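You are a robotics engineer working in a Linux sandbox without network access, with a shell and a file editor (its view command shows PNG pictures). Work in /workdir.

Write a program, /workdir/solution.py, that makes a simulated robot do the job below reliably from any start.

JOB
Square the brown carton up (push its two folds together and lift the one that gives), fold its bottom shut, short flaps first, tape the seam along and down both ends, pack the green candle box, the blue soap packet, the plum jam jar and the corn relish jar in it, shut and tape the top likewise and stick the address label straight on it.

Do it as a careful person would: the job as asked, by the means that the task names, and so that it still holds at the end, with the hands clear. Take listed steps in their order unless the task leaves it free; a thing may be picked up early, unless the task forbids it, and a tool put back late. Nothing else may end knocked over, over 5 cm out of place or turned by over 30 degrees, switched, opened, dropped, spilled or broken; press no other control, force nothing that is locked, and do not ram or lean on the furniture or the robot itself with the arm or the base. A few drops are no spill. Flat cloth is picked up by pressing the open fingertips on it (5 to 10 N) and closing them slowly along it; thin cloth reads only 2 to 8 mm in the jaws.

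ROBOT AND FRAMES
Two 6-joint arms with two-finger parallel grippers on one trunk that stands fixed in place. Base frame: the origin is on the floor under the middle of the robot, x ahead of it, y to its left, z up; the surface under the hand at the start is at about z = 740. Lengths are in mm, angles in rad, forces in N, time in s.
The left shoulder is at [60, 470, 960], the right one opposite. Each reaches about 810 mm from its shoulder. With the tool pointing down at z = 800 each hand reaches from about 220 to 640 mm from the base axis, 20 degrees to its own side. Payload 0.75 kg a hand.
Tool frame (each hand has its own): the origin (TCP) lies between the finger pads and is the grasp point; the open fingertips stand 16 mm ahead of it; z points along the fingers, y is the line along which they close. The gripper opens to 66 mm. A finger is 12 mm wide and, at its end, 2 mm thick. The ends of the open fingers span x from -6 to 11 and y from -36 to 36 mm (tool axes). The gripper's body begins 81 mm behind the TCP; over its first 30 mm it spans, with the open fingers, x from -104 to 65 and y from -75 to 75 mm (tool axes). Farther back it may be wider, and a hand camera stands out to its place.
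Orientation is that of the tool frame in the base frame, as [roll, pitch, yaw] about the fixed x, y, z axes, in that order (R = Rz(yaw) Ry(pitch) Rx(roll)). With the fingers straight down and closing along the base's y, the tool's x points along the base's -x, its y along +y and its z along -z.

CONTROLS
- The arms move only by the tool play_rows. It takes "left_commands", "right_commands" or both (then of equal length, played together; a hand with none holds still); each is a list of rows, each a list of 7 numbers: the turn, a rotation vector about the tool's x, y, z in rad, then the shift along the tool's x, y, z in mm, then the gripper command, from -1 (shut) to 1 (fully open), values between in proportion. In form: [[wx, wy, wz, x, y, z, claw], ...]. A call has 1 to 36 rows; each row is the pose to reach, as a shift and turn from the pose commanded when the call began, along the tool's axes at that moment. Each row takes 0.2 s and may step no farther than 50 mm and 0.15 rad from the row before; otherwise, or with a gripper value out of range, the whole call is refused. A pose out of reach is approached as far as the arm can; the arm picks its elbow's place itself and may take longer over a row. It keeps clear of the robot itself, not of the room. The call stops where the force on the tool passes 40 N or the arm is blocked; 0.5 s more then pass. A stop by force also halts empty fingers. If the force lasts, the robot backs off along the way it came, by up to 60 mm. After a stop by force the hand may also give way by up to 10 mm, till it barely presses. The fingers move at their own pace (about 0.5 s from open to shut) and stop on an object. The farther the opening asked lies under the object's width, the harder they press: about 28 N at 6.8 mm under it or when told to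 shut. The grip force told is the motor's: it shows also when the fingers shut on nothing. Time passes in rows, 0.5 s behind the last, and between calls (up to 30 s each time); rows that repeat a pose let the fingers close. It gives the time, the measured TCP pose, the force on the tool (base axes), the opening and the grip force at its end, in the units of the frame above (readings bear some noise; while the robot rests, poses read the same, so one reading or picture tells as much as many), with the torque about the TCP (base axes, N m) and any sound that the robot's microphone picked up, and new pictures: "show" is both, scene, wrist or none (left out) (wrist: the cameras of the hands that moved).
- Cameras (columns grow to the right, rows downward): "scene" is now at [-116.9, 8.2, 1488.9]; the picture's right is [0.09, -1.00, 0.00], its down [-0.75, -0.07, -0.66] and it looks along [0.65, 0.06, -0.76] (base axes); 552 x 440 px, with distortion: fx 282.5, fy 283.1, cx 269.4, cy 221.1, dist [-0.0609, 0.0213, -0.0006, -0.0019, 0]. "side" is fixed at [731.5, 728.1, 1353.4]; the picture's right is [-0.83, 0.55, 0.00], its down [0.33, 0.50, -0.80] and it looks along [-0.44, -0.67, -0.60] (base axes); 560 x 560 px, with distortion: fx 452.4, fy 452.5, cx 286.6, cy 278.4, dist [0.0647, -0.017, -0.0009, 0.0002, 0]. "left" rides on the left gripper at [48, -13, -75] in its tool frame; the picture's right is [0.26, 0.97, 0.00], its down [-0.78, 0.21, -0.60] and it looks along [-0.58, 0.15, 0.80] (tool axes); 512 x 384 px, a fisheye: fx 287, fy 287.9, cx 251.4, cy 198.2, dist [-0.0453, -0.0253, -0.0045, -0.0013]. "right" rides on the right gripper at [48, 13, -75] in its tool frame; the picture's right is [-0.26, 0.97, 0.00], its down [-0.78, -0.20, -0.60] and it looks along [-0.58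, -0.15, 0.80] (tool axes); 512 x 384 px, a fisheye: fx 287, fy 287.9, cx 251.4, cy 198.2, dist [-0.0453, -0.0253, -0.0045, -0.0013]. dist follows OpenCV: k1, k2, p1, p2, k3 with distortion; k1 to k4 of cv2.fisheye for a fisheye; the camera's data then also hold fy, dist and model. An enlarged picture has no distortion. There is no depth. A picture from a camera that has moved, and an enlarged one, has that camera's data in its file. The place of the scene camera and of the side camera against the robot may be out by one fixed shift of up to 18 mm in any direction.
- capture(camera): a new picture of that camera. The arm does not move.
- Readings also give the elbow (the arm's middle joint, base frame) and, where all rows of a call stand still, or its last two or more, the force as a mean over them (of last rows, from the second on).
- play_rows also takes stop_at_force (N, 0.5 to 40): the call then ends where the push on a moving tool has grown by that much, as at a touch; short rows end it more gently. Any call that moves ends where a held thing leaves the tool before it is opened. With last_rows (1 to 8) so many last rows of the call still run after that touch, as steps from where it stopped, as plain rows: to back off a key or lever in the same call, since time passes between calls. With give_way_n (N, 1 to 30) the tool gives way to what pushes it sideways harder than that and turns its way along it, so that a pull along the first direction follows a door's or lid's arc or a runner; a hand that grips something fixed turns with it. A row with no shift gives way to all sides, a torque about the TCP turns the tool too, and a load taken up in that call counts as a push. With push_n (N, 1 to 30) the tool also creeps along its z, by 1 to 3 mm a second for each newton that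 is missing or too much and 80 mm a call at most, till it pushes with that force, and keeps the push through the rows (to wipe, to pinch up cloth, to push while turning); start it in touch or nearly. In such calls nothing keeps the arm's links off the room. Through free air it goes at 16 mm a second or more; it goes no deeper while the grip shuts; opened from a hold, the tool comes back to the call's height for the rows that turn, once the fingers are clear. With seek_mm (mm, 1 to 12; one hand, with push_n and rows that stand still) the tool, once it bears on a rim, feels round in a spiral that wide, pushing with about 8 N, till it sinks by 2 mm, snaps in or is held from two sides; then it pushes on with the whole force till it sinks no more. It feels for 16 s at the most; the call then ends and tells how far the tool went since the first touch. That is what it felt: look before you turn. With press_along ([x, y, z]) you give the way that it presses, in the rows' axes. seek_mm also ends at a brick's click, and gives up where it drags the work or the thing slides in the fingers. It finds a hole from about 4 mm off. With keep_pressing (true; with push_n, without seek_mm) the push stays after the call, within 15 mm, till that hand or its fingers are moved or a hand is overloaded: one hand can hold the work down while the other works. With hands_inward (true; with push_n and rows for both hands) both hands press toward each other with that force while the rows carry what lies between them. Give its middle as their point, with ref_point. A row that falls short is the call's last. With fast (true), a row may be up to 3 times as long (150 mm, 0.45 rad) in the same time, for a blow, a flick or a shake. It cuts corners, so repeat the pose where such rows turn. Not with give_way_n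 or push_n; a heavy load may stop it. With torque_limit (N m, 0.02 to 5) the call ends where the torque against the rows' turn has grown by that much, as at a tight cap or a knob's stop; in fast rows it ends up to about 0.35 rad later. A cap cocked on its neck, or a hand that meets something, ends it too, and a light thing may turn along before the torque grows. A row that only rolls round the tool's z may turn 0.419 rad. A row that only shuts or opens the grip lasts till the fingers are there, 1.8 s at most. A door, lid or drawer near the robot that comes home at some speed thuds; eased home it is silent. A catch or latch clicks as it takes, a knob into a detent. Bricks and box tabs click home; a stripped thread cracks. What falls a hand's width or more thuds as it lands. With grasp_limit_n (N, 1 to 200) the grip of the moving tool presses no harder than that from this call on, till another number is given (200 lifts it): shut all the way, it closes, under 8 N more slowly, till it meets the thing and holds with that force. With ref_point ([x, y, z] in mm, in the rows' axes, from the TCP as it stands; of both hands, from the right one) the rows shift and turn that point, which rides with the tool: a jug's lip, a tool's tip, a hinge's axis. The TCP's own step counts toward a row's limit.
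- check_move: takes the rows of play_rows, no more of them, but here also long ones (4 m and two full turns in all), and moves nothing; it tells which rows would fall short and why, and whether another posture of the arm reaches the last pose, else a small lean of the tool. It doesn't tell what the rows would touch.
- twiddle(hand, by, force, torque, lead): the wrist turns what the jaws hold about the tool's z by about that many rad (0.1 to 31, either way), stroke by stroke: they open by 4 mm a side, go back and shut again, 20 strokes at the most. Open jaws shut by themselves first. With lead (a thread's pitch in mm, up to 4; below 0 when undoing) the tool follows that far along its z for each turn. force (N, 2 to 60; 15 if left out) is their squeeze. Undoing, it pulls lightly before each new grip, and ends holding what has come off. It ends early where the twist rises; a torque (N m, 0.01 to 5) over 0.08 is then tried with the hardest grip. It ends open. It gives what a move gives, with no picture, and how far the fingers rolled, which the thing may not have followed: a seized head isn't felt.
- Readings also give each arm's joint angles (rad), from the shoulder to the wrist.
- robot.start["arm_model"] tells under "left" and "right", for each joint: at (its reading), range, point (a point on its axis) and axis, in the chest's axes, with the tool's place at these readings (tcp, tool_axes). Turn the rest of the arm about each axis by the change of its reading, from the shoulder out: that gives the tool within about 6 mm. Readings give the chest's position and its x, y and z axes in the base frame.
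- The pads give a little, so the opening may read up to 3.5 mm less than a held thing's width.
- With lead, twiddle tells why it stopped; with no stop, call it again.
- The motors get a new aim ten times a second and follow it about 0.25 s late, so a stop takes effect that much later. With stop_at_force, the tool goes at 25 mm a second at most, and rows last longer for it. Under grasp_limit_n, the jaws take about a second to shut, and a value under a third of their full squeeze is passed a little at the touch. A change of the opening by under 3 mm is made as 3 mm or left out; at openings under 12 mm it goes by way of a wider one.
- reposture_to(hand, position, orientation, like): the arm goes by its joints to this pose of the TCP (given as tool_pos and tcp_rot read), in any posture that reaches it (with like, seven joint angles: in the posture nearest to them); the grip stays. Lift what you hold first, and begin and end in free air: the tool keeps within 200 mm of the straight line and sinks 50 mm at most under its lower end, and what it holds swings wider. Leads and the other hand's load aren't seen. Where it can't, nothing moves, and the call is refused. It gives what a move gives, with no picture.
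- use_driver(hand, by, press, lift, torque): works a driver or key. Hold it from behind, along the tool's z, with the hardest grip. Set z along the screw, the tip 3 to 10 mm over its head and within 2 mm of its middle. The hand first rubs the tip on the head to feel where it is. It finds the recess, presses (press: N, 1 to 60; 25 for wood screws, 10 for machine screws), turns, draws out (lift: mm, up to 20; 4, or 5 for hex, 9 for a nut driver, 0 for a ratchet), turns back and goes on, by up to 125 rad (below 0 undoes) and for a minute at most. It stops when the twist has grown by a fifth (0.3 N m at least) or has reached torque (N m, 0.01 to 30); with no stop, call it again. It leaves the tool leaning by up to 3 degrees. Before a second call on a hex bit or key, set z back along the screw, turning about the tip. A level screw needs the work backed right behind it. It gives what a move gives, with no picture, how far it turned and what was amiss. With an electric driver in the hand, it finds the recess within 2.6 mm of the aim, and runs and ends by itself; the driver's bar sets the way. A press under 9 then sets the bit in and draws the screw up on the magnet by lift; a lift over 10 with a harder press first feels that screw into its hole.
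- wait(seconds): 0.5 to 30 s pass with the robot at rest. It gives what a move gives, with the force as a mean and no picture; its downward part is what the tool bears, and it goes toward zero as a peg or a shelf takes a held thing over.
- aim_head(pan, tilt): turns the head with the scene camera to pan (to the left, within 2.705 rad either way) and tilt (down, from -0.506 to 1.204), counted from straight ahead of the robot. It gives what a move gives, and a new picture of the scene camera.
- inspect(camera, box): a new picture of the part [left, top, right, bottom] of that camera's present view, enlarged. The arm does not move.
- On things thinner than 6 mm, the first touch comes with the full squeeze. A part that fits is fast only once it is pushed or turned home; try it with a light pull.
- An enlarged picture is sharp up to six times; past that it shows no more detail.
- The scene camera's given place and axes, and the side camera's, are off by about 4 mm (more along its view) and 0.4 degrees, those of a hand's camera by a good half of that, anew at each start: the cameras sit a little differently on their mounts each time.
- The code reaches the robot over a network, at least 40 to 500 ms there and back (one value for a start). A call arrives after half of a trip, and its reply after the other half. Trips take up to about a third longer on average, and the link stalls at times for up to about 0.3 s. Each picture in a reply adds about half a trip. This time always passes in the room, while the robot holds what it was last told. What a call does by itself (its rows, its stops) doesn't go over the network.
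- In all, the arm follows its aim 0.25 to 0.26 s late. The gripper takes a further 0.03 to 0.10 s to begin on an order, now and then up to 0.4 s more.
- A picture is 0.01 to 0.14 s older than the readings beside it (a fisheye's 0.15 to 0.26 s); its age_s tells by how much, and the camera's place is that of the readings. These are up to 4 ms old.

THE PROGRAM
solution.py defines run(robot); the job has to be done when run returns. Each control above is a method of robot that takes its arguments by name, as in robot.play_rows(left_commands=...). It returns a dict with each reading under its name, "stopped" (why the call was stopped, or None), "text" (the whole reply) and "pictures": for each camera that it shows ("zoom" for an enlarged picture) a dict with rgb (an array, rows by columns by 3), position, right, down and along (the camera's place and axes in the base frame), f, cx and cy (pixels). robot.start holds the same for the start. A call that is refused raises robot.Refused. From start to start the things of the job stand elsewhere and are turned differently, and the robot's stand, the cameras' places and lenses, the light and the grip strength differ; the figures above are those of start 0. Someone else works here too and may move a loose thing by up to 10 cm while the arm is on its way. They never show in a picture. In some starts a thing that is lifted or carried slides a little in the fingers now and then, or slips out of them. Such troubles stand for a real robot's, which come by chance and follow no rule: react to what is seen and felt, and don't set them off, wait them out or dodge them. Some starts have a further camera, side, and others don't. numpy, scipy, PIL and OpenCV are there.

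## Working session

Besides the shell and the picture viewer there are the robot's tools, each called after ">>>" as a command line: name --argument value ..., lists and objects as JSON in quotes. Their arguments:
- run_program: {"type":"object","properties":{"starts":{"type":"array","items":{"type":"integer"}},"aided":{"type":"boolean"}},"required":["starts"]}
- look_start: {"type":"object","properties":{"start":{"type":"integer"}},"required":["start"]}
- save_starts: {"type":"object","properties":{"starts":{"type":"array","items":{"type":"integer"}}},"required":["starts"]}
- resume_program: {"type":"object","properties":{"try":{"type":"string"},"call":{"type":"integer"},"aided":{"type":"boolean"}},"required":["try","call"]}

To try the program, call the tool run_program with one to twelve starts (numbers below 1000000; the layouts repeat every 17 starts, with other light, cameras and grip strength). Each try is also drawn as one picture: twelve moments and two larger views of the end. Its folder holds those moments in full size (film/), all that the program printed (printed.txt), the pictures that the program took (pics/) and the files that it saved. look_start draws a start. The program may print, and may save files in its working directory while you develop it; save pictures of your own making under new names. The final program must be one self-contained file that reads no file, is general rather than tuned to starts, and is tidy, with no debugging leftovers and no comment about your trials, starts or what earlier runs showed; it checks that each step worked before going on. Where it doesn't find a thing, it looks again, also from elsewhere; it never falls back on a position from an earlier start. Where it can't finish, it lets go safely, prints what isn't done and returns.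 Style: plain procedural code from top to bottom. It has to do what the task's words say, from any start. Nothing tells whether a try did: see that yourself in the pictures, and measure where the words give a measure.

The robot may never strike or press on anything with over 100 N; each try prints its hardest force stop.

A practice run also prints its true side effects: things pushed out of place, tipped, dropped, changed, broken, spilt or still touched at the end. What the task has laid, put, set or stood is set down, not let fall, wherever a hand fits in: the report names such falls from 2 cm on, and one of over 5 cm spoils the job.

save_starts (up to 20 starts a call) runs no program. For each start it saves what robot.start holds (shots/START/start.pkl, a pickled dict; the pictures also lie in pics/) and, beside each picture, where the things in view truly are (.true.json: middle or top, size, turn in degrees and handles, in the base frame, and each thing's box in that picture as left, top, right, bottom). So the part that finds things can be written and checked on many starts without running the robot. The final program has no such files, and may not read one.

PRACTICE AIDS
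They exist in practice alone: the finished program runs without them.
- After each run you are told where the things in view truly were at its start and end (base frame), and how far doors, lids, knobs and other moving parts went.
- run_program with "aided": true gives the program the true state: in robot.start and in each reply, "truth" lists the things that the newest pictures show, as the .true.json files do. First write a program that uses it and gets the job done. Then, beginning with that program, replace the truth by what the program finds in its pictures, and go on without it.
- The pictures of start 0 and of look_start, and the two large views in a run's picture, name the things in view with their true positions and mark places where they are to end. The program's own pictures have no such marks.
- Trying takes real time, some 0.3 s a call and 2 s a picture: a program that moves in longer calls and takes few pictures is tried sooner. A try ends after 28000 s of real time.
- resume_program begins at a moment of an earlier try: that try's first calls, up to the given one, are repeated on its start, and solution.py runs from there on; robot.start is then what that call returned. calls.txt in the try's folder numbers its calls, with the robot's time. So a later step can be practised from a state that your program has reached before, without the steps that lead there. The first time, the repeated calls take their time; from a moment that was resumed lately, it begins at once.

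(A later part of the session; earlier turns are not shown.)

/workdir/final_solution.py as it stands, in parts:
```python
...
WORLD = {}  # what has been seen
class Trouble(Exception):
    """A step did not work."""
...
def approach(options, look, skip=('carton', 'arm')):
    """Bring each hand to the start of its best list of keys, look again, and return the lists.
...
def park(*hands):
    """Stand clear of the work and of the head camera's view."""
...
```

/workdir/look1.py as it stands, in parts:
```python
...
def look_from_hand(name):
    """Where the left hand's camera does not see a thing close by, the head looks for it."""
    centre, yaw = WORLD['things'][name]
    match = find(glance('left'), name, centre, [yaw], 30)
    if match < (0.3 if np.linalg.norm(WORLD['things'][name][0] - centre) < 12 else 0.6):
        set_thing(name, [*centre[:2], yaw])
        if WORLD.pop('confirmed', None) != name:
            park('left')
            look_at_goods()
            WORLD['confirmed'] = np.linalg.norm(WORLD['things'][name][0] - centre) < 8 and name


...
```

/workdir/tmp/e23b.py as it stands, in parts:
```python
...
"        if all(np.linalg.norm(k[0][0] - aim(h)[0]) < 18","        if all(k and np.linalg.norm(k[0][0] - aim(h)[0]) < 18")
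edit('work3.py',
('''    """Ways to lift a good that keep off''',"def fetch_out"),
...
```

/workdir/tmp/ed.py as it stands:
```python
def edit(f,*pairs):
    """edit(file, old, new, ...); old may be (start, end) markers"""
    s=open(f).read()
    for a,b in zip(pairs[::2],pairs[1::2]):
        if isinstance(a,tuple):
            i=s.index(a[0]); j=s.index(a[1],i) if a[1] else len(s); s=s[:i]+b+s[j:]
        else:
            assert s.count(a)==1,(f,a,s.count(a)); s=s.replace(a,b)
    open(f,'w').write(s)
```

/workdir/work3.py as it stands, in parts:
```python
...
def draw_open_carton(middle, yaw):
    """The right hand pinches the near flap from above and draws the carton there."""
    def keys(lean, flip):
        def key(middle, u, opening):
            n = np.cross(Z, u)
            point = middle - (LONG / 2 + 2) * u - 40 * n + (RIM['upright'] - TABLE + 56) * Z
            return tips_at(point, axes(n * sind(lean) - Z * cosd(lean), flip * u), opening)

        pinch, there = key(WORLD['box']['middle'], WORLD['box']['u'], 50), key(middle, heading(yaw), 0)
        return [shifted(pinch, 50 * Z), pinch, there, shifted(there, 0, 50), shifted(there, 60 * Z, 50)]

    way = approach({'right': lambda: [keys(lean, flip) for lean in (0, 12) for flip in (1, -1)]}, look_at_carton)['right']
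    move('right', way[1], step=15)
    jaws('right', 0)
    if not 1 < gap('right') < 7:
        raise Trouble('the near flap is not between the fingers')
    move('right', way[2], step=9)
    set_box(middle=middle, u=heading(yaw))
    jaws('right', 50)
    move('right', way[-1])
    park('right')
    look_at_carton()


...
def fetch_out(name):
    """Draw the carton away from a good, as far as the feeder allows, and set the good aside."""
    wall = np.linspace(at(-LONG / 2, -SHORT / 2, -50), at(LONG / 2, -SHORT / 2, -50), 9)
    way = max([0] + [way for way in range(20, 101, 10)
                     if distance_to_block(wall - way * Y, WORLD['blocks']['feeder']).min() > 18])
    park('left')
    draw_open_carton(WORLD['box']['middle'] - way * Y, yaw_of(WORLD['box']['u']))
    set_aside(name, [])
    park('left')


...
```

```bash
cd /workdir && export OMP_NUM_THREADS=1; python3 - <<'E'
exec(open('tmp/ed.py').read())
edit('work3.py',
"""    park('left')
    draw_open_carton(WORLD['box']['middle'] - way * Y""", """    draw_open_carton(WORLD['box']['middle'] - way * Y""",
"""    way = approach({'right': lambda: [keys(lean, flip) for lean in (0, 12)""", """    park('left')
    way = approach({'right': lambda: [keys(lean, flip) for lean in (0, 12)""")
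E
grep -n 'draw_open_carton' work*.py; grep -n -A12 'FAULTS' dev.py | head -60; grep -n 'fault(' work*.py look1.py; cat mk.py; cat final.py
```

```text
work3.py:184:def draw_open_carton(middle, yaw):
work3.py:222:    draw_open_carton(WORLD['box']['middle'] - way * Y, yaw_of(WORLD['box']['u']))
work3.py:245:        draw_open_carton(middle, yaw)
117:FAULTS = set()
118-def fault(tag):
119:    if tag in FAULTS: FAULTS.remove(tag); raise Trouble('made-up fault ' + tag)
120-def see_label(tag):
121-    if DRY: return
122-    note(tag); (side_zoom if tag in ('end', 'up 40', 'up 10') else zoom)(pose('right')[0] if tag != 'end' else at(0, 0, 0), 130); t = {t['name']: t for t in LINK['last_truth']}.get('address label')
123-    if t: log('   label', where(np.array(t['centre'])).round(), round(t['yaw'] - yaw_of(WORLD['box']['u'])), t['tilt'], t['foot_top_z'])
work2.py:113:    WORLD.setdefault('gun home', (centre - unit(out) * np.clip(np.linalg.norm(out) - 550, 5, 22), yaw))
work4.py:102:    move('right', *[shifted(keys[1], 3 * Z, opening) for opening in (20, 20, 0, 0, 0)]); note('shut'); fault('shut')
"""mk.py FIRST LAST [TRY_FOLDER] : solution.py for the stages FIRST..LAST (resumed at FIRST from that try)"""
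import sys,pickle,base64,glob,re,os
ALL=[l.strip() for l in open('stages.txt') if l.strip()]
def source(extra=''):
    return ''.join(open(f).read() for f in ['core.py','model.py','sight.py','look1.py']+sorted(glob.glob('work?.py'))+['dev.py'])+(open('exp.py').read() if os.path.exists('exp.py') else '')+extra
if __name__=='__main__':
    a,b=sys.argv[1:3]; stages=ALL[ALL.index(a):ALL.index(b)+1] if b in ALL else b.split(";")
    extra=f'\nSTAGES={stages!r}\n'
    if len(sys.argv)>3:
        d=glob.glob(f'runs/{int(sys.argv[3]):03d}_start'+(sys.argv[4] if len(sys.argv)>4 else '*'))[0]; marks=[l for l in open(d+'/log.txt') if '=====' in l]
        line=[l for l in marks if l.split('===== ')[1].strip()==a] or [marks[-1]]
        call=int(line[0][1:].split()[0]); f=open(d+'/state.pkl','rb')
        while True:
            s=pickle.load(f)
            if s[0]==call: break
        extra+=f'CALLS={call}\nSAVED={base64.b64encode(s[1])!r}\n'; print('resume',os.path.basename(d),'call',call,line[0].strip())
    open('solution.py','w').write(source(extra))
"""final.py : writes final_solution.py (and with 'go', solution.py) without the development code"""
import re,glob,ast,sys,builtins
src=''.join(open(f).read() for f in ['core.py','model.py','sight.py','look1.py']+sorted(glob.glob('work?.py')))
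DEV={'log','note','peek','check','log_trouble','saw_carton','saw_thing','saw_held','see_roller','see_goods','see_label','fault'}
isdev=lambda n:isinstance(n,ast.Expr) and isinstance(n.value,ast.Call) and getattr(n.value.func,'id',0) in DEV
lines=src.split('\n'); cuts=[]
for n in ast.walk(ast.parse(src)):
    if isinstance(n,ast.If) and not n.orelse and all(map(isdev,n.body)): cuts.append(n)
for n in ast.walk(ast.parse(src)):
    if isdev(n) and not any(c.lineno<=n.lineno<=c.end_lineno for c in cuts if isinstance(c,ast.If)): cuts.append(n)
for n in sorted(cuts,key=lambda n:(-n.lineno,-n.col_offset)):
    a,b=lines[n.lineno-1][:n.col_offset],lines[n.end_lineno-1][n.end_col_offset:]
    new=a.rstrip('; ')+b if a.strip() else a+b.lstrip('; ')
    lines[n.lineno-1:n.end_lineno]=[new] if new.strip() else []
s='\n'.join(lines)
for a,b in ((" and (push('right', u) > 4 or DRY)"," and push('right', u) > 4"),(" or (DRY and way > 36)",""),(" or DRY",""),(" and not DRY",""),(" 'rgb': rgb,","")): s=s.replace(a,b)
s=re.sub(r' or \(DRY and [^)]*\)','',s)
T=ast.parse(s)
stored={n.id for n in ast.walk(T) if isinstance(n,ast.Name) and not isinstance(n.ctx,ast.Load)}|{n.name for n in ast.walk(T) if isinstance(n,(ast.FunctionDef,ast.ClassDef,ast.ExceptHandler))}|{n.arg for n in ast.walk(T) if isinstance(n,ast.arg)}|{'np','cv2','Rotation'}|set(dir(builtins))
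used={n.id for n in ast.walk(T) if isinstance(n,ast.Name) and isinstance(n.ctx,ast.Load)}
print('undefined',used-stored); print('unused',{n for n in stored-used-set(dir(builtins)) if n and n!='_'})
print('long',[i+1 for i,l in enumerate(s.split('\n')) if len(l)>124],'lines',s.count('\n'),'semicolons',[i+1 for i,l in enumerate(s.split('\n')) if '); ' in l and '"""' not in l])
open('final_solution.py','w').write(s)
if 'go' in sys.argv: open('solution.py','w').write(s)
```

```bash
cd /workdir && export OMP_NUM_THREADS=1; sed -n '/^def run/,$p' dev.py | head -50; cat > exp.py <<'E'

_roll = roll
_done = set()
def roll(*places, step=8):
    heard = _roll(*places, step=step)
    p = places[-1]
    tag = 'near' if p[0] == -127 and p[2] == -12 else 'along' if 30 < p[0] < 36 and p[1] == 8 else 'far' if p[0] == 118 and p[3] == 0 else None
    key = tag, WORLD['box']['state']
    if tag and key not in _done:
        _done.add(key)
        raise Trouble('made-up fault ' + tag)
    return heard
E
python3 dry.py 15 2>&1 | grep -v option | tail -12 | cut -c1-300; python3 mk.py survey check_gun2
```

```text
def run(robot):
    LINK['calls'] = globals().get('CALLS', 0); connect(Counting(robot)); WORLD.update(blocks={}, things={}, held=None, label=None, taped=None, doubts=[])
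    if not DRY and 'side' in robot.start.get('pictures', {}): WORLD['side'] = {k: v for k, v in develop(robot.start, 'side').items() if k in ('position', 'f', 'middle', 'axes')}
    if 'SAVED' in globals():
        a, w, e = pickle.loads(base64.b64decode(SAVED)); ARM.update(a); WORLD.update(w); ERRORS.update(e); CASTS.update(w.get('casts', {}))
    for stage in STAGES:
        LINK['stage'] = stage
        if not DRY: log('=====', stage); save_state()
        try: eval(stage) if '(' in stage else attempt(*eval(stage.rstrip('2') + ','))
        except Trouble as e:
            print('TROUBLE in', stage, e, [f.name+':'+str(f.lineno) for f in traceback.extract_tb(e.__traceback__)[2:]]); log('TROUBLE', e); return finish()
    if not DRY: log('===== end'); save_state(); print('done', LINK['reply']['time']); finish()
def log_trouble(e):
    t = ' '.join(f.name + ':' + str(f.lineno) for f in traceback.extract_tb(e.__traceback__)[1:]); log('TROUBLE', repr(e) if type(e) is not Trouble else e, t)
    if DRY: print(t)
def _staged(name):
    f = globals()[name]
    def g(*a):
        LINK['stage'] = name
        if not DRY: log('=====', name + '()' + ' ' * (WORLD['box']['state'] == 'upright' and name not in ('shut_top', 'turn_over')) + '#' * (WORLD['box']['state'] == 'upright' and name not in ('shut_top', 'turn_over'))); save_state()
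        return f(*a)
    globals()[name] = g
for _n in 'free_carton square_up stand_up fold_long_flaps shut_top bring_gun take_gun tape_near_end tape_along tape_far_end put_gun_back turn_over'.split(): _staged(_n)
def finish():
    if not DRY and 'carton' in WORLD['blocks']: log('END'); peek(); peek(True)
def check(hand, keys):
    Q = trace(hand, [aim(hand), *keys], ARM[hand]['q'])
    if Q is None: return
    c = clearances(hand, Q, 22, ('carton',)); c = {n: round(v.min()) for n, v in c.items() if v.min() < 10 and (n != 'stand' or v.min() < -12)}
    m = min(map(joint_margin, Q)); b = np.abs(Q[:, 4]).min()
    if min([0,*[v + 12 * (n in ('stand', 'arm')) - 10 * (n == 'leaflet') for n, v in c.items()]]) < -6 or m < 0.1 or b < 0.15 or Q[:,2].min()-CRANK < 0.35: log(f"   {LINK.get('stage')} option: check {where(keys[-1][0]+keys[-1][1]@WORLD['hold'][0]).round()} margin {m:.2f} q4 {b:.2f} elbow {Q[:,2].min()-CRANK:.2f}", c)
def see_roller(P=None):
    if not DRY: (zoom if P is not None and where(P)[0] < 0 else side_zoom)(pose('left')[0] + pose('left')[1] @ WORLD['hold'][0] if P is None else P, 130)
DRY_WIDTH = {'take_gun': 22}
def see_goods():
    if DRY: return
    for t in LINK['robot'].capture(camera='left').get('truth', []):
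        if t['name'] in GOODS and t['name'] not in WORLD['blocks']: log('   in', t['name'], where(np.array(t['centre'])).round(), round(wrap(t['yaw'] - yaw_of(WORLD['box']['u']), 180)), t['tilt'])
FAULTS = set()
def fault(tag):
    if tag in FAULTS: FAULTS.remove(tag); raise Trouble('made-up fault ' + tag)
def see_label(tag):
    if DRY: return
    note(tag); (side_zoom if tag in ('end', 'up 40', 'up 10') else zoom)(pose('right')[0] if tag != 'end' else at(0, 0, 0), 130); t = {t['name']: t for t in LINK['last_truth']}.get('address label')
    if t: log('   label', where(np.array(t['centre'])).round(), round(t['yaw'] - yaw_of(WORLD['box']['u'])), t['tilt'], t['foot_top_z'])
--- 15: 105 calls 260.4 s, cpu 4 
TROUBLE in seal made-up fault near ['seal:2453', 'tape_seam:1940', 'g:2606', 'tape_near_end:1829', 'roll:2641']
```

>>> run_program --starts '[134,131,140,133]' --aided true

```text
start 134: the program ran to its end; ended at 1259 s after 613 calls; force stops 0; side effects: none; picture: runs/118_start134/film.png
truly, at the start (base frame, mm): brown carton middle [345.0, 48.0, 742.0], turned -75.0 degrees; green candle box middle [300.0, 455.0, 760.0], turned -8.0 degrees; brown carton inside top [302.0, 36.0, 828.0], turned -75.0 degrees; blue soap packet middle [450.0, 298.0, 755.0], turned -113.0 degrees; plum jam jar middle [313.0, 335.0, 773.0], turned -75.0 degrees; corn relish jar middle [274.0, 252.0, 773.0], turned -113.0 degrees; address label middle [401.0, -343.0, 815.0], turned -126.0 degrees; red tape gun middle [586.0, 379.0, 769.0], turned -81.0 degrees; brown carton left bottom flap middle [249.0, 58.0, 749.0], turned to 0.0 degrees (shut 90.0, open 0.0); brown carton front bottom flap middle [254.0, 23.0, 742.0], turned to 0.0 degrees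 (shut 90.0, open 0.0); brown carton left wall middle [336.0, 81.0, 749.0], turned to 2.0 degrees (shut 90.0, open 0.0); brown carton back bottom flap middle [299.0, -141.0, 752.0], turned to 0.0 degrees (shut 90.0, open 0.0); brown carton back wall middle [389.0, -116.0, 752.0], turned to 178.0 degrees (shut 90.0, open 0.0); brown carton left top flap middle [422.0, 105.0, 749.0], turned to 0.0 degrees (shut 90.0, open 0.0); brown carton front top flap middle [435.0, 72.0, 742.0], turned to 0.0 degrees (shut 90.0, open 0.0); brown carton back top flap middle [480.0, -92.0, 752.0], turned to 0.0 degrees (shut 90.0, open 0.0)
truly, at the end (base frame, mm): brown carton middle [351.0, 117.0, 876.0], turned -141.0 degrees; green candle box middle [300.0, 455.0, 760.0], turned -8.0 degrees; brown carton inside top [405.0, 49.0, 921.0], turned -141.0 degrees; blue soap packet middle [450.0, 298.0, 755.0], turned -113.0 degrees; plum jam jar middle [406.0, 408.0, 773.0], turned -75.0 degrees; corn relish jar middle [274.0, 252.0, 773.0], turned -113.0 degrees; address label middle [401.0, -343.0, 815.0], turned -126.0 degrees; label feeder middle [421.0, -358.0, 777.0], turned -126.0 degrees
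truly, parts that move: brown carton left bottom flap turns from 90 (shut) to 0 (open) degrees: 0 at the start, 0 to 172 on the way, 93.5 at the end; brown carton front bottom flap turns from 90 (shut) to 0 (open) degrees: 0 at the start, -0.8 to 90.7 on the way, 90.4 at the end; brown carton left wall turns from 90 (shut) to 0 (open) degrees: 2 at the start, 2 to 135 on the way, 89.5 at the end; brown carton back bottom flap turns from 90 (shut) to 0 (open) degrees: 0 at the start, -12.7 to 90.5 on the way, 90.4 at the end; brown carton back wall turns from 90 (shut) to 0 (open) degrees: 178 at the start, 45 to 178 on the way, 90.5 at the end; brown carton left top flap turns from 90 (shut) to 0 (open) degrees: 0 at the start, 0 to 1 on the way, 0.8 at the end; brown carton front top flap turns from 90 (shut) to 0 (open) degrees: 0 at the start, -0.1 to 1.4 on the way, 0.8 at the end; brown carton back top flap turns from 90 (shut) to 0 (open) degrees: 0 at the start, -0.8 to 1.9 on the way, 0.5 at the end
seal: made-up fault near
seal: made-up fault along
the right hand cannot reach [ 567.  -58. 1061.]
seal: made-up fault far
turn_top_up: the right hand cannot get at its work
turn_top_up: the right hand cannot get at its work
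turn_top_up: the right hand cannot get at its work
turn_top_up: the right hand cannot get at its work
turn_top_up: the right hand cannot get at its work
turn_top_up: the right hand cannot get at its work
TROUBLE in turn_top_up given up []

start 131: the program ran to its end; ended at 1133 s after 634 calls; force stops 0; side effects: none; picture: runs/118_start131/film.png
truly, at the start (base frame, mm): brown carton middle [393.0, 115.0, 742.0], turned -89.0 degrees; green candle box middle [403.0, 466.0, 760.0], turned 85.0 degrees; brown carton inside top [349.0, 114.0, 828.0], turned -89.0 degrees; blue soap packet middle [370.0, 341.0, 755.0], turned 16.0 degrees; plum jam jar middle [307.0, 489.0, 773.0], turned -89.0 degrees; corn relish jar middle [279.0, 276.0, 773.0], turned -155.0 degrees; address label middle [428.0, -322.0, 815.0], turned -59.0 degrees; brown carton back bottom flap middle [303.0, -57.0, 752.0], turned to 0.0 degrees (shut 90.0, open 0.0); brown carton front bottom flap middle [299.0, 113.0, 742.0], turned to 0.0 degrees (shut 90.0, open 0.0); brown carton back wall middle [397.0, -55.0, 752.0], turned to 178.0 degrees (shut 90.0, open 0.0); brown carton left bottom flap middle [303.0, 148.0, 749.0], turned to 0.0 degrees (shut 90.0, open 0.0); brown carton left wall middle [393.0, 150.0, 749.0], turned to 2.0 degrees (shut 90.0, open 0.0); brown carton back top flap middle [490.0, -53.0, 752.0], turned to 0.0 degrees (shut 90.0, open 0.0); brown carton front top flap middle [487.0, 117.0, 742.0], turned to 0.0 degrees (shut 90.0, open 0.0); brown carton left top flap middle [483.0, 152.0, 749.0], turned to 0.0 degrees (shut 90.0, open 0.0); red tape gun middle [551.0, 402.0, 769.0], turned -88.0 degrees
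truly, at the end (base frame, mm): brown carton middle [357.0, 69.0, 876.0], turned -135.0 degrees; green candle box middle [403.0, 466.0, 760.0], turned 85.0 degrees; brown carton inside top [419.0, 7.0, 921.0], turned -135.0 degrees; blue soap packet middle [370.0, 341.0, 755.0], turned 16.0 degrees; plum jam jar middle [307.0, 489.0, 773.0], turned -89.0 degrees; corn relish jar middle [279.0, 276.0, 773.0], turned -155.0 degrees; address label middle [428.0, -322.0, 815.0], turned -59.0 degrees; label feeder middle [450.0, -308.0, 777.0], turned -59.0 degrees; red tape gun middle [545.0, 399.0, 769.0], turned -86.0 degrees
truly, parts that move: brown carton back bottom flap turns from 90 (shut) to 0 (open) degrees: 0 at the start, -12.5 to 90.5 on the way, 90.5 at the end; brown carton front bottom flap turns from 90 (shut) to 0 (open) degrees: 0 at the start, -0.1 to 90.7 on the way, 90.5 at the end; brown carton back wall turns from 90 (shut) to 0 (open) degrees: 178 at the start, 45 to 178 on the way, 90 at the end; brown carton left bottom flap turns from 90 (shut) to 0 (open) degrees: 0 at the start, 0 to 172 on the way, 93.8 at the end; brown carton left wall turns from 90 (shut) to 0 (open) degrees: 2 at the start, 2 to 135 on the way, 90 at the end; brown carton back top flap turns from 90 (shut) to 0 (open) degrees: 0 at the start, -2.9 to 3.2 on the way, -0.5 at the end; brown carton front top flap turns from 90 (shut) to 0 (open) degrees: 0 at the start, -1.4 to 2 on the way, 1.1 at the end; brown carton left top flap turns from 90 (shut) to 0 (open) degrees: 0 at the start, 0 to 2.2 on the way, 1 at the end
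seal: made-up fault near
seal: made-up fault along
the right hand cannot reach [ 573.  -55. 1036.]
seal: the right hand cannot reach [567. -14. 987.]
seal: the right hand cannot reach [526.  35. 981.]
stopped in row 9 (left hand): the arm was blocked; the commanded pose is now the measured one
seal: the right hand cannot reach [484.  80. 974.]
seal: the right hand cannot reach [541.  17. 983.]
TROUBLE in seal given up []

start 140: the program ran to its end; ended at 1139 s after 618 calls; force stops 0; side effects: none; picture: runs/118_start140/film.png
truly, at the start (base frame, mm): brown carton middle [339.0, 39.0, 742.0], turned -77.0 degrees; green candle box middle [309.0, 364.0, 760.0], turned -99.0 degrees; brown carton inside top [296.0, 29.0, 828.0], turned -77.0 degrees; blue soap packet middle [314.0, 245.0, 755.0], turned 4.0 degrees; plum jam jar middle [228.0, 348.0, 773.0], turned 45.0 degrees; corn relish jar middle [223.0, 235.0, 773.0], turned -61.0 degrees; address label middle [408.0, -361.0, 815.0], turned -88.0 degrees; brown carton back wall middle [378.0, -127.0, 752.0], turned to 178.0 degrees (shut 90.0, open 0.0); brown carton back bottom flap middle [286.0, -148.0, 752.0], turned to 0.0 degrees (shut 90.0, open 0.0); brown carton back top flap middle [469.0, -105.0, 752.0], turned to 0.0 degrees (shut 90.0, open 0.0); brown carton left wall middle [331.0, 73.0, 749.0], turned to 2.0 degrees (shut 90.0, open 0.0); brown carton front bottom flap middle [248.0, 17.0, 742.0], turned to 0.0 degrees (shut 90.0, open 0.0); brown carton front top flap middle [431.0, 60.0, 742.0], turned to 0.0 degrees (shut 90.0, open 0.0); brown carton left bottom flap middle [244.0, 53.0, 749.0], turned to 0.0 degrees (shut 90.0, open 0.0); brown carton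 left top flap middle [419.0, 93.0, 749.0], turned to 0.0 degrees (shut 90.0, open 0.0); red tape gun middle [451.0, 422.0, 769.0], turned -97.0 degrees
truly, at the end (base frame, mm): brown carton middle [360.0, 108.0, 876.0], turned -141.0 degrees; green candle box middle [309.0, 364.0, 760.0], turned -99.0 degrees; brown carton inside top [415.0, 40.0, 921.0], turned -141.0 degrees; blue soap packet middle [258.0, 483.0, 755.0], turned 5.0 degrees; plum jam jar middle [228.0, 348.0, 773.0], turned 45.0 degrees; corn relish jar middle [223.0, 235.0, 773.0], turned -61.0 degrees; address label middle [408.0, -361.0, 815.0], turned -88.0 degrees; red tape gun middle [446.0, 420.0, 769.0], turned -96.0 degrees; label feeder middle [434.0, -360.0, 777.0], turned -88.0 degrees
truly, parts that move: brown carton back wall turns from 90 (shut) to 0 (open) degrees: 178 at the start, 45 to 178 on the way, 90.7 at the end; brown carton back bottom flap turns from 90 (shut) to 0 (open) degrees: 0 at the start, -13.5 to 90.4 on the way, 90.2 at the end; brown carton back top flap turns from 90 (shut) to 0 (open) degrees: 0 at the start, -0.8 to 2.4 on the way, 0.5 at the end; brown carton left wall turns from 90 (shut) to 0 (open) degrees: 2 at the start, 2 to 135 on the way, 89.3 at the end; brown carton front bottom flap turns from 90 (shut) to 0 (open) degrees: 0 at the start, 0 to 90.7 on the way, 90.5 at the end; brown carton front top flap turns from 90 (shut) to 0 (open) degrees: 0 at the start, -1.2 to 1.5 on the way, 0.8 at the end; brown carton left bottom flap turns from 90 (shut) to 0 (open) degrees: 0 at the start, 0 to 172 on the way, 94.2 at the end; brown carton left top flap turns from 90 (shut) to 0 (open) degrees: 0 at the start, 0 to 1.8 on the way, 1.4 at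 the end
seal: made-up fault near
seal: made-up fault along
seal: made-up fault far
turn_top_up: the right hand cannot get at its work
turn_top_up: the right hand cannot get at its work
turn_top_up: the right hand cannot get at its work
turn_top_up: the right hand cannot get at its work
turn_top_up: the right hand cannot get at its work
turn_top_up: the right hand cannot get at its work
TROUBLE in turn_top_up given up []

start 133: the program ran to its end; ended at 540 s after 290 calls; force stops 0; side effects: none; picture: runs/118_start133/film.png
truly, at the start (base frame, mm): brown carton middle [348.0, -29.0, 742.0], turned -78.0 degrees; green candle box middle [390.0, 375.0, 760.0], turned 84.0 degrees; brown carton inside top [305.0, -39.0, 828.0], turned -78.0 degrees; blue soap packet middle [288.0, 239.0, 755.0], turned 179.0 degrees; plum jam jar middle [315.0, 392.0, 773.0], turned -75.0 degrees; corn relish jar middle [335.0, 171.0, 773.0], turned -80.0 degrees; address label middle [536.0, -420.0, 815.0], turned -112.0 degrees; brown carton left bottom flap middle [253.0, -15.0, 749.0], turned to 0.0 degrees (shut 90.0, open 0.0); brown carton front bottom flap middle [257.0, -50.0, 742.0], turned to 0.0 degrees (shut 90.0, open 0.0); brown carton left wall middle [341.0, 5.0, 749.0], turned to 2.0 degrees (shut 90.0, open 0.0); brown carton back bottom flap middle [293.0, -216.0, 752.0], turned to 0.0 degrees (shut 90.0, open 0.0); brown carton back wall middle [385.0, -195.0, 752.0], turned to 178.0 degrees (shut 90.0, open 0.0); red tape gun middle [574.0, 343.0, 769.0], turned -61.0 degrees; brown carton left top flap middle [428.0, 24.0, 749.0], turned to 0.0 degrees (shut 90.0, open 0.0); brown carton front top flap middle [440.0,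 -9.0, 742.0], turned to 0.0 degrees (shut 90.0, open 0.0); brown carton right bottom flap middle [305.0, -249.0, 745.0], turned to -0.0 degrees (shut 90.0, open 0.0)
truly, at the end (base frame, mm): brown carton middle [379.0, 113.0, 876.0], turned -140.0 degrees; green candle box middle [390.0, 375.0, 760.0], turned 84.0 degrees; brown carton inside top [435.0, 47.0, 921.0], turned -140.0 degrees; blue soap packet middle [288.0, 239.0, 755.0], turned 179.0 degrees; plum jam jar middle [315.0, 392.0, 773.0], turned -75.0 degrees; corn relish jar middle [455.0, 262.0, 773.0], turned -80.0 degrees; address label middle [536.0, -420.0, 815.0], turned -112.0 degrees; label feeder middle [561.0, -430.0, 777.0], turned -112.0 degrees
truly, parts that move: brown carton left bottom flap turns from 90 (shut) to 0 (open) degrees: 0 at the start, 0 to 172 on the way, 93.5 at the end; brown carton front bottom flap turns from 90 (shut) to 0 (open) degrees: 0 at the start, -0.8 to 90.4 on the way, 53.5 at the end; brown carton left wall turns from 90 (shut) to 0 (open) degrees: 2 at the start, 2 to 135 on the way, 87.7 at the end; brown carton back bottom flap turns from 90 (shut) to 0 (open) degrees: 0 at the start, -11.6 to 90.4 on the way, 53.4 at the end; brown carton back wall turns from 90 (shut) to 0 (open) degrees: 178 at the start, 45 to 178 on the way, 92.3 at the end; brown carton left top flap turns from 90 (shut) to 0 (open) degrees: 0 at the start, 0 to 0.1 on the way, 0 at the end; brown carton front top flap turns from 90 (shut) to 0 (open) degrees: 0 at the start, -0.4 to 1.3 on the way, 0.3 at the end; brown carton right bottom flap turns from 90 (shut) to 0 (open) degrees: -0 at the start, -0 to 172 on the way, 91.5 at the end
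seal: made-up fault near
seal: the right hand cannot get at its work
seal: the right hand cannot get at its work
seal: the right hand cannot get at its work
seal: the right hand cannot get at its work
seal: the right hand cannot get at its work
TROUBLE in seal given up []
```

```bash
cd /workdir && export OMP_NUM_THREADS=1; sed -n '/^def taping_place/,$p' work1.py; sed -n '1,/^def turn_over/p' work3.py; grep -h TROUBLE runs/118_*/log.txt | cut -c1-190 | uniq -f3
```

```text
def taping_place():
    """Where the left arm can bear the gun at both ends of the carton, and the gun's handle passes the leaflet."""
    for yaw in range(34 if WORLD['box']['state'] == 'standing' else 41, 48):
        middle = WORLD['station'] + np.interp(WORLD['station'][0], [365, 392], [2.8, 1.2]) * (yaw - 34) * Y
        handle = middle + np.outer([330, 380, 435], heading(yaw)) + (at(0, 0, -10)[2] - TABLE) * Z
        if distance_to_block(handle, WORLD['blocks']['leaflet']).min() > 42:
            break
    log('   option: yaw', yaw)
    return middle, yaw + 2


def turn_for_taping():
    middle, yaw = taping_place()
    for slack in (13, 18, 24):
        lack = yaw - yaw_of(WORLD['box']['u'])
        if abs(lack) < 3.2 and np.linalg.norm(WORLD['box']['middle'] - middle) < slack:
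            return
        draw_into_place(middle, yaw + np.clip(lack / 2, -1.5, 2))
        release_flap()
        look_at_carton()


def squaring_keys(lean):
    """Push the near flap beside the pinched wall: the carton comes square and the flap folds in."""
    u, n = box_axes()

    def key(wall, inward, height, opening, across):
        back = -u * cosd(wall) - n * sind(wall)
        out = np.cross(back, Z)
        point = front_wall() - (LONG / 2 + 2) * u + across * back + (2 - inward) * out + (height - 2) * Z
        return tips_at(point, leaning(-out, lean, -1), opening)

    wall = min(WORLD['box']['wall'], 90)
    steps = ((0, 66, 3, 60, 53), (15, 66, 5, 60, 53), (30, 64, 6, 54, 56), (45, 60, 6, 44, 61),
             (60, 56, 5, 28, 68), (75, 52, 4, 16, 78), (90, 48, 2, 0, 80), (105, 46, 0, 0, 80))
    return [key(wall - 8, -25, 64, 60, 53), key(wall, 0, 64, 60, 53)] + [
        key(90, r * sind(fold) + more, r * cosd(fold), opening, across)
        for fold, r, more, opening, across in steps]


def creasing_keys(end, first, last, roll, flip):
    """Astride an end wall, one finger folds the short flap in and squeezes it against the wall.

    Bent that far, the flap springs back only to level.
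    """
    u, n = box_axes()
    R = axes(-(Z * cosd(roll) + n * sind(roll)) * cosd(24) - end * u * sind(24), flip * end * u)
    steps = ((0, 66, 66), (25, 62, 66), (45, 56, 66), (70, 50, 66), (90, 48, 66), (110, 48, 66),
             (125, 47, 58), (140, 44, 44), (155, 40, 26), (165, 38, 15), (170, 38, 8))
    keys = [tips_at(on_short_flap(end, 0, r, fold), R, opening, -flip)
            for fold, r, opening in steps if first <= fold <= last]
    way_out = [k for k in keys[:0:-1]] + [shifted(keys[1], 55 * Z - 15 * end * u)]
    return [shifted(keys[0], 20 * end * u + 8 * Z)] + keys + way_out


def crease(hand, end, first, last=170):
    keys = approach({hand: lambda: [creasing_keys(end, first, last, roll, flip)
                                    for roll in (0, 10, 20, 30, -10) for flip in (1, -1)]},
                    look_at_carton)[hand]
    half = len(keys) // 2 + 1
    move(hand, *keys[1:half], step=6)
    note('creased')
    move(hand, *keys[half:], step=10)


def fold_bottom_short_flaps():
    draw_into_place(WORLD['station'], STATION_YAW)
    for _ in range(3):
        look_at_carton(walls=(0, -15, 15))
        keys = approach({'right': lambda: [squaring_keys(lean) for lean in (55, 50)]}, look_at_carton)['right']
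        move('right', *keys[1:], step=6)
        note('squared')
        set_box(middle=WORLD['station'], wall=88, folds=[0, 0, 0, 95])
        look_at_carton()
        if abs(WORLD['box']['wall'] - 90) < 7:
            break
        move('right', *keys[::-1], step=12)
        set_box(folds=[0, 0, 0, 15])
    else:
        raise Trouble('the carton does not come square')
    R = aim('right')[1]
    move('right', tips_at(on_short_flap(-1, 0, 48, 80), R, 0), tips_at(on_short_flap(-1, 0, 52, 50), R, 10),
         tips_at(at(-128, 0, 48), R, 40), tips_at(at(-140, 0, 10), R, 56), tips_at(at(-136, 0, -22), R, 56),
         tips_at(at(-127, 0, -22), R, 56), step=14)
    release_flap()
    set_box(folds=[0, 0, 0, 50])
    crease('left', 1, 0)
    set_box(folds=[0, 92, 0, 50])
    withdraw('right', 30)
    crease('right', -1, 25)
    set_box(folds=[0, 92, 0, 92])
    look_at_carton()


def long_flap_keys(side, a, first, R):
    keys = [tips_at(on_long_flap(side, a, 60, fold), R, 0) for fold in range(first, 91, 15)]
    return [shifted(keys[0], (25 - first) * side * box_axes()[1]), *keys, shifted(keys[-1], -5 * Z)]


def front_flap_options(first):
    return [long_flap_keys(1, 88, first, slanting(azimuth, lean, flip))
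            for azimuth in (-90, -110) for lean in (40, 46) for flip in (1, -1)]


def back_flap_keys(first):
    """The shut fingers fold the back flap; in five more keys one of them reaches over the seam."""
    R = slanting(40, 43, 1)
    point, raised = on_long_flap(-1, 80, 60, 90) - 6 * Z, turn(turn(Z, 40) @ box_axes()[0], 12) @ R
    return [*long_flap_keys(-1, 80, first, R), *[tips_at(point, raised, w, 1) for w in (0, 22, 44, OPEN)],
            tips_at(point - 4 * Z, R, OPEN, 1)]


def hold_seam(keys):
    """The right hand takes over both long flaps, which frees the left one."""
    set_box(folds=[88, 92, 88, 92])
    WORLD['doubts'] = [{'folds': [50, 92, back, 92]} for back in (50, -40)]
    note('folded'); peek()
    move('right', *keys, step=7, bend=4)
    bear('right', 9)
    note('holding')
    n = box_axes()[1]
    move('left', shifted(aim('left'), 20 * n + 40 * Z), shifted(aim('left'), 100 * n + 100 * Z))
    if likeliest(look_at_carton(), [{}, *WORLD['doubts']]) or lag('right', -Z) > 32:
        raise Trouble('the long flaps are not held shut')


def hold_taped_seam():
    keys = approach({'right': lambda: [[shifted(back_flap_keys(0)[-1], up * Z) for up in (60, 0)]]}, look_at_carton)
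    move('right', keys['right'][1], step=10)
    bear('right', 9)


def fold_long_flaps():
    first = -45 if min(WORLD['box']['folds']) < 0 else 0
    keys = approach({'left': lambda: front_flap_options(first), 'right': lambda: [back_flap_keys(first)]}, look_at_carton)
    play({'left': keys['left'][1:], 'right': keys['right'][1:-5]}, step=7)
    hold_seam(keys['right'][-5:])


# --------------------------------------------------- turning over and packing

FLOOR = 2 * CARD + TABLE - RIM['upright']
# Where each good goes: a, b, height over the floor, its tilt as it is let go, the hand's pitch.
PLACES = {'green candle box': (38, -56, 0, 20, 0), 'blue soap packet': (38, -55, 40, 16, 0),
          'plum jam jar': (68, 20, 0, 0, 12), 'corn relish jar': (0, 20, 0, 0, -15)}


def flipping_keys(hand, aside, yaw, way, lead, swing, flip):
    """Two fingertips on one long wall roll the carton over; shut tips (way=0) are its pivot.

    The tips hold on card only where they meet it nearly square.
    """
    start, first = WORLD['box']['middle'], yaw_of(WORLD['box']['u'])
    keys = []
    for share, angle, height in ((0, 0, 110), (0, 0, 145), (1, 0, 165), (1, 12, 175), (1, 28, 188), (1, 50, 190),
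                                 (1, 70, 186), (1, 90, 178), (1, 110, 170), (1, 130, 163), (1, 150, 150),
                                 (1, 168, 128), (1, 183, 104), (1, 183, 72)):
        out = heading(first + share * (yaw - first) + 90 * SIDE[hand])
        point = start + share * (WORLD['station'] + aside * Y - start) + (SHORT / 2 + 3) * out + height * Z
        roll = way * (angle + lead)
        along, slant = turn(out, roll) @ np.cross(out, Z), 12 * cosd(roll) + swing * sind(roll)
        slant += 6 * cosd(roll) * (height < 100)
        keys.append(tips_at(point, axes(-turn(along, slant) @ out, flip * along), OPEN * abs(way)))
    return [shifted(keys[0], SIDE[hand] * out * box_axes()[1]) for out in (35, 8)] + keys


def turning_keys(side, yaw, swing, flip):
    off, lean = yaw_of(WORLD['box']['u']) - yaw, 50 if WORLD['box']['state'] == 'standing' else 66
    R, way = slanting(swing - 90 * side, lean, flip), 85 * np.radians(abs(off) + 2)
    return [tips_at(at(85 * side * np.sign(off), side * (SHORT / 2 + 9 + b), c), R, 0)
            for b, c in ((55, 10), (15, -22), (-way, -22), (55, -5))]


def turn_to(yaw):
    """Push the long walls near opposite ends."""
    keys = approach({h: lambda h=h: [turning_keys(SIDE[h], yaw, swing, flip) for swing in (0, -20) for flip in (1, -1)]
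                     for h in HANDS}, look_at_carton)
    play({h: k[1:] for h, k in keys.items()}, step=7)
    set_box(u=heading(yaw))
    look_at_carton()


def turn_over():
[209 373.4] TROUBLE made-up fault near seal:2453 tape_seam:1940 g:2606 tape_near_end:1829 roll:2641
[290 522.5] TROUBLE made-up fault along seal:2453 tape_seam:1941 g:2606 tape_along:1845 roll:2641
[370 659.8] TROUBLE the right hand cannot reach [567. -14. 987.] seal:2453 tape_seam:1941 g:2606 tape_along:1843 move:282 play:252 commands_for:236
[448 802.2] TROUBLE the right hand cannot reach [526.  35. 981.] seal:2453 tape_seam:1941 g:2606 tape_along:1843 move:282 play:252 commands_for:236
[531 945.3] TROUBLE the right hand cannot reach [484.  80. 974.] seal:2453 tape_seam:1941 g:2606 tape_along:1843 move:282 play:252 commands_for:236
[614 1086.3] TROUBLE the right hand cannot reach [541.  17. 983.] seal:2453 tape_seam:1941 g:2606 tape_along:1843 move:282 play:252 commands_for:236
[632 1132.7] TROUBLE given up
[220 412.3] TROUBLE made-up fault near seal:2453 tape_seam:1940 g:2606 tape_near_end:1829 roll:2641
[242 468.6] TROUBLE the right hand cannot get at its work seal:2452 g:2606 fold_long_flaps:1602 approach:533 choose:2547 choose:462
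[288 539.3] TROUBLE given up
[217 442.6] TROUBLE made-up fault near seal:2453 tape_seam:1940 g:2606 tape_near_end:1829 roll:2641
[297 606.5] TROUBLE made-up fault along seal:2453 tape_seam:1941 g:2606 tape_along:1845 roll:2641
[403 804.1] TROUBLE made-up fault far seal:2453 tape_seam:1943 g:2606 tape_far_end:1873 roll:2641
[539 1087.2] TROUBLE the right hand cannot get at its work turn_top_up:2478 g:2606 turn_over:1999 approach:533 choose:2547 choose:462
[611 1257.7] TROUBLE given up
[232 415.7] TROUBLE made-up fault near seal:2453 tape_seam:1940 g:2606 tape_near_end:1829 roll:2641
[306 555.1] TROUBLE made-up fault along seal:2453 tape_seam:1941 g:2606 tape_along:1845 roll:2641
[409 728.3] TROUBLE made-up fault far seal:2453 tape_seam:1943 g:2606 tape_far_end:1873 roll:2641
[544 981.4] TROUBLE the right hand cannot get at its work turn_top_up:2478 g:2606 turn_over:1999 approach:533 choose:2547 choose:462
[616 1138.5] TROUBLE given up
```

```bash
cd /workdir && export OMP_NUM_THREADS=1; sed -n '/^def stand_up/,/^def taping_place/p' work1.py | sed -n '/^def draw_into_place/,$p' | head -60; sed -n '/^def turn_over/,/^def spread/p' work3.py | head -40; for s in 131 133 134 140; do grep -E 'TROUBLE|snap|=====|\] look ' runs/118_start$s/log.txt | awk '/TROUBLE/{print prev; print; f=1; next} /\] look /{if(f){print; f=0}; prev=$0; next} /snap/{print}' | cut -c1-90 | head -14; echo; done
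```

```text
def draw_into_place(middle, yaw):
    """Pinch the front flap from above and draw the carton there."""
    def keys(tilt, lean, flip):
        def key(crease, u, opening, tilt):
            R = turn(u, -tilt) @ axes(-Z * cosd(lean) - u * sind(lean), flip * np.cross(Z, u))
            return tips_at(crease + 40 * u + tilt / 2 * np.cross(Z, u) + 61 * Z, R, opening)

        place = middle + (SHORT / 2 + 2) * heading(yaw + 90) + (at(0, 0, -1)[2] - TABLE) * Z
        pinch = key(front_wall(), WORLD['box']['u'], OPEN, tilt)
        return [shifted(pinch, 50 * Z), pinch, shifted(pinch, 0, 0), key(place, heading(yaw), 0, 0)]

    way = approach({'left': lambda: [keys(tilt, lean, flip) for tilt in (0, 15) for lean in (0, 10, 20)
                                     for flip in (1, -1)]}, look_at_carton)['left']
    move('left', way[1], step=15)
    jaws('left', 0)
    if not 1 < gap('left') < 7:
        raise Trouble('the front flap is not between the fingers')
    move('left', way[3], step=12)
    set_box(middle=middle - SHORT / 2 * cosd(WORLD['box']['wall']) * heading(yaw), u=heading(yaw))


def release_flap():
    jaws('left', OPEN)
    nudge('left', 60 * Z)


def taping_place():
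def turn_over():
    def options(hand, *place):
        ways = [(way, lead, swing) for lead in (15, 32) for swing in (6, -6) for way in (1, -1)]
        return [flipping_keys(hand, *place, *way, flip) for way in (ways if hand == 'right' else [(0, 0, 0)])
                for flip in (1, -1)]

    plan = max([(aside, yaw) for aside in (0, 25, 50) for yaw in (24, 12, 0)],
               key=lambda plan: sum(rate(h, options(h, *plan))[0] for h in HANDS))
    log('   option', plan)
    keys = approach({h: lambda h=h: options(h, *plan) for h in HANDS}, look_at_carton)
    n = box_axes()[1]
    inward = {h: -SIDE[h] * n for h in HANDS}
    play({h: k[1:2] for h, k in keys.items()}, step=15)
    before = {h: lag(h, inward[h]) for h in HANDS}
    for _ in range(8):
        play({h: [shifted(aim(h), 4 * inward[h])] for h in HANDS})
        if sum(lag(h, inward[h]) - before[h] for h in HANDS) > 7 or DRY:
            break
    else:
        raise Trouble('the carton is not between the hands')
    fix = {h: n * ((pose(h)[0] - k[2][0]) @ n) for h, k in keys.items()}
    for h in HANDS:
        ARM[h]['force'] = 8 * inward[h]
    play({h: [shifted(k[2], fix[h])] * 2 for h, k in keys.items()})
    log(fix); note('clamped')
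    for a, b in ((3, 4), (4, 10), (10, 16)):
        across = unit((keys['left'][b - 1][0] - keys['right'][b - 1][0]) * [1, 1, 0])
        for h in HANDS:
            inward[h] = -SIDE[h] * across
            ARM[h]['force'] = 8 * inward[h]
        play({h: [shifted(key, fix[h]) for key in k[a:b]] for h, k in keys.items()}, step=8, bend=5)
        note(f'key {b}'); peek()
    set_box(state='upright', folds=[0, 0, 0, 0], wall=180 - WORLD['box']['wall'],
            middle=WORLD['station'] + plan[0] * Y, u=heading(plan[1]))
    ease(*HANDS)
    play({h: [shifted(aim(h), up * Z - out * inward[h]) for out, up in ((13, 0), (14, 0), (18, 60), (45, 85))]
          for h in HANDS}, step=10)


def spreading_keys(side, swing, flip):
[183 325.2] look [366.  10.] yaw 36 wall 90 m 0.81 err [-6.  6.  0.  1.] bbf=88 fbf=90 lbf
[209 373.4] TROUBLE made-up fault near seal:2453 tape_seam:1940 g:2606 tape_near_end:1829 
[212 376.2] !! ['heard: snap']
[212 382.3]    roller [ 39. 172.  51.] lag [1, -2, -1] F [1, 6, 5] 21.8 heard: snap
[227 422.0] look [403.  25.] yaw 41 wall 88 m 0.76 err [-9.  5.  1. -2.] 
[269 500.1] look [405.  24.] yaw 40 wall 91 m 0.82 err [-5.  6.  0.  1.] bbf=90 fbf=90 lbf
[290 522.5] TROUBLE made-up fault along seal:2453 tape_seam:1941 g:2606 tape_along:1845 ro
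[295 526.3] !! ['heard: snap']
[309 566.3] look [404.  25.] yaw 40 wall 91 m 0.87 err [-7.  5.  0. -0.] 
[353 645.8] look [410.  22.] yaw 43 wall 91 m 0.86 err [-5.  7.  1.  1.] bbf=90 fbf=91 lbf
[370 659.8] TROUBLE the right hand cannot reach [567. -14. 987.] seal:2453 tape_seam:1941 
[373 662.5] !! ['heard: rip, snap']
[373 669.0]    roller [ 38. 169.  55.] lag [2, -1, -5] F [1, 6, 5] 21.8 heard: rip, snap
[387 707.9] look [408.  22.] yaw 43 wall 91 m 0.88 err [-7.  6.  1. -0.] 

[192 359.9] look [372.  13.] yaw 36 wall 89 m 0.92 err [1. 4. 1. 0.] bbf=90 fbf=90 lbf=94 
[220 412.3] TROUBLE made-up fault near seal:2453 tape_seam:1940 g:2606 tape_near_end:1829 
[223 415.2] !! ['heard: snap']
[223 421.4]    roller [ 40. 171.  51.] lag [0, -1, -1] F [0, 6, 4] 21.7 heard: snap
[240 463.6] look [431.  49.] yaw 40 wall 88 m 0.82 err [-2.  3.  0. -1.] 
[240 463.6] look [431.  49.] yaw 40 wall 88 m 0.82 err [-2.  3.  0. -1.] 
[242 468.6] TROUBLE the right hand cannot get at its work seal:2452 g:2606 fold_long_flaps
[250 478.7] look [431.  49.] yaw 40 wall 88 m 0.87 err [-1.  5.  0.  0.] 
[250 478.7] look [431.  49.] yaw 40 wall 88 m 0.87 err [-1.  5.  0.  0.] 
[252 483.6] TROUBLE the right hand cannot get at its work seal:2452 g:2606 fold_long_flaps
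[260 493.9] look [432.  49.] yaw 41 wall 88 m 0.87 err [-0.  5.  1. -0.] 
[260 493.9] look [432.  49.] yaw 41 wall 88 m 0.87 err [-0.  5.  1. -0.] 
[262 498.8] TROUBLE the right hand cannot get at its work seal:2452 g:2606 fold_long_flaps
[270 508.9] look [431.  49.] yaw 40 wall 88 m 0.87 err [-1.  5.  0.  0.] 

[190 386.1] look [366.  18.] yaw 35 wall 89 m 0.95 err [ 5. -0. -0.  0.] bbf=89 fbf=90 lbf
[217 442.6] TROUBLE made-up fault near seal:2453 tape_seam:1940 g:2606 tape_near_end:1829 
[220 445.7] !! ['heard: snap']
[220 451.9]    roller [ 38. 172.  51.] lag [3, -1, -1] F [0, 5, 5] 21.8 heard: snap
[237 496.9] look [402.  32.] yaw 38 wall 88 m 0.91 err [ 3. -0. -0. -1.] 
[277 581.2] look [399.  35.] yaw 37 wall 90 m 0.92 err [ 5.  0. -0.  0.] bbf=90 fbf=90 lbf
[297 606.5] TROUBLE made-up fault along seal:2453 tape_seam:1941 g:2606 tape_along:1845 ro
[302 611.0] !! ['heard: snap']
[316 653.2] look [400.  36.] yaw 38 wall 90 m 0.93 err [ 6.  0.  1. -0.] 
[396 794.2] look [401.  33.] yaw 38 wall 90 m 0.87 err [ 5. -0. -0.  0.] bbf=90 fbf=91 lbf
[403 804.1] TROUBLE made-up fault far seal:2453 tape_seam:1943 g:2606 tape_far_end:1873 ro
[409 810.2] !! ['heard: snap']
[425 853.7] look [407.  37.] yaw 38 wall 90 m 0.92 err [ 5.  1.  0. -0.] 
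[516 1019.9] !! ['heard: snap']

[205 362.9] look [379.   1.] yaw 35 wall 91 m 0.90 err [-5.  1. -1.  1.] bbf=89 fbf=90 lbf
[232 415.7] TROUBLE made-up fault near seal:2453 tape_seam:1940 g:2606 tape_near_end:1829 
[235 418.7] !! ['heard: snap']
[235 424.7]    roller [ 41. 173.  51.] lag [1, -2, 0] F [1, 5, 5] 21.6 heard: snap
[249 462.6] look [408.  17.] yaw 37 wall 88 m 0.89 err [-10.  -1.   0.  -4.] 
[286 534.2] look [405.  18.] yaw 35 wall 90 m 0.86 err [-4.  0. -1.  1.] bbf=89 fbf=90 lbf
[306 555.1] TROUBLE made-up fault along seal:2453 tape_seam:1941 g:2606 tape_along:1845 ro
[312 560.2] !! ['heard: snap']
[328 601.0] look [404.  19.] yaw 36 wall 90 m 0.94 err [-6.  1. -0. -0.] 
[402 720.0] look [407.  19.] yaw 39 wall 90 m 0.88 err [-5.  1. -0.  0.] bbf=90 fbf=91 lbf
[409 728.3] TROUBLE made-up fault far seal:2453 tape_seam:1943 g:2606 tape_far_end:1873 ro
[415 733.5] !! ['heard: snap']
[431 773.1] look [410.  25.] yaw 39 wall 90 m 0.92 err [-6.  0. -0.  0.] 
[522 919.0] !! ['heard: snap']
```

```bash
cd /workdir && export OMP_NUM_THREADS=1; sed -n '1,/^def label/p' work4.py | head -62; grep -n -A4 '^def slanting' *.py | grep -v -E 'solution|fallback' | head -8; sed -n '/^def look_at_carton/,/^def set_thing/p' look1.py | head -70; cat model.py | sed -n '/^def set_box/,/^def at/p'
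```

```text
# ------------------------------------------------------ the top and the label

LABEL_PLACE = -39.0  # across the carton


def far_flap_keys(azimuth, lean, flip):
    """The shut left fingers fold the far flap and hold it on their own side of the seam."""
    R = slanting(azimuth, lean, flip)
    keys = [tips_at(on_short_flap(1, b, r, fold), R, 0)
            for fold, b, r in ((0, 0, 66), (25, 0, 62), (45, 5, 58), (70, 18, 56), (90, 28, 55), (102, 28, 55))]
    return [shifted(keys[0], 25 * box_axes()[0] + 8 * Z), *keys, shifted(keys[-1], 110 * Z + 10 * box_axes()[1])]


def shut_top():
    """The goods lie under the far flap, so that one is held until the back flap covers it."""
    for _ in range(2):
        if abs(yaw_of(WORLD['box']['u']) - taping_place()[1]) > 7:
            turn_to(taping_place()[1])
    keys = approach({'left': lambda: [far_flap_keys(azimuth, lean, flip) for azimuth in (215, 235)
                                      for lean in (35, 28) for flip in (1, -1)],
                     'right': lambda: [creasing_keys(-1, 0, 170, roll, flip)
                                       for roll in (0, 10, -10, -20) for flip in (1, -1)]}, look_at_carton)
    half = len(keys['right']) // 2 + 1
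    play({h: k[1:7] for h, k in keys.items()}, step=6)
    set_box(folds=[-40, 95, -40, 92])
    note('short flaps'); peek()
    move('right', *keys['right'][7:half], step=6)
    move('right', *keys['right'][half:], step=10)
    back = approach({'right': lambda: [back_flap_keys(-45)]}, look_at_carton, ('carton',))['right']
    move('right', *back[1:-5], step=7)
    set_box(folds=[-40, 90, 88, 92])
    note('back flap'); peek()
    move('left', keys['left'][-1], step=15)
    front = approach({'left': lambda: front_flap_options(-45)}, look_at_carton)['left']
    move('left', *front[1:], step=7)
    hold_seam(back[-5:])


def label_key(centre, yaw, slant, flip, tilt, opening):
--
--
model.py:56:def slanting(azimuth, lean, flip):
model.py-57-    """Fingers down, their tips leaning the way that is turned from u toward n by azimuth."""
model.py-58-    return leaning(turn(Z, azimuth) @ WORLD['box']['u'], lean, flip)
--
def look_at_carton(yaws=(0, -12, 12), walls=(0,), reach=130, hands_free=False):
    for picture in views_of(WORLD['blocks']['carton'][0], 290, hands_free):
        x, match, _ = find_carton(picture, yaws, walls, reach)
        saw_carton(x, match)
        if match > 0.5:
            set_box(middle=x[:2], u=heading(x[3]), wall=x[4])
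            return picture
        yaws, walls, reach = range(-48, 49, 12), (0, -20, 20), reach + 60
    raise Trouble('the carton is not to be seen')


def likeliest(picture, changes, yaws=(0,)):
    """Of some changes that may have come over the carton, the first, unless a picture speaks for another."""
    before, marks = WORLD['box'], []
    for change in changes:
        WORLD['box'] = {**before, **change}
        marks.append(find_carton(picture, yaws, (0,), 30 * len(yaws))[2])
    WORLD['box'] = before
    log('   marks', np.round(marks))
    marks[0] += 0.08 * abs(marks[0])
    return changes[int(np.argmax(marks))]


def set_thing(name, x):
def set_box(**changes):
    """Note how the carton is: its state, its middle on the table, u and the walls' angle."""
    box = WORLD.setdefault('box', {})
    box.update(changes)
    box['middle'] = np.r_[box['middle'][:2], TABLE]
    u, n = box_axes()
    length = LONG + SHORT * abs(cosd(box['wall'])) + 2 * CARD
    width = SHORT * sind(box['wall']) + 2 * CARD
    if box['state'] == 'lying':
        size = np.array([length, HIGH + 2 * FLAP, width])
    else:
        folds = np.array(box['folds'])
        size = np.array([length, width - 2 * FLAP * min(0, *sind(folds)),
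                         RIM[box['state']] - TABLE + FLAP * max(0, *cosd(folds))])
    WORLD['blocks']['carton'] = block(box['middle'] + Z * size[2] / 2, size, np.c_[u, n, Z])


def at(a, b, c):
```

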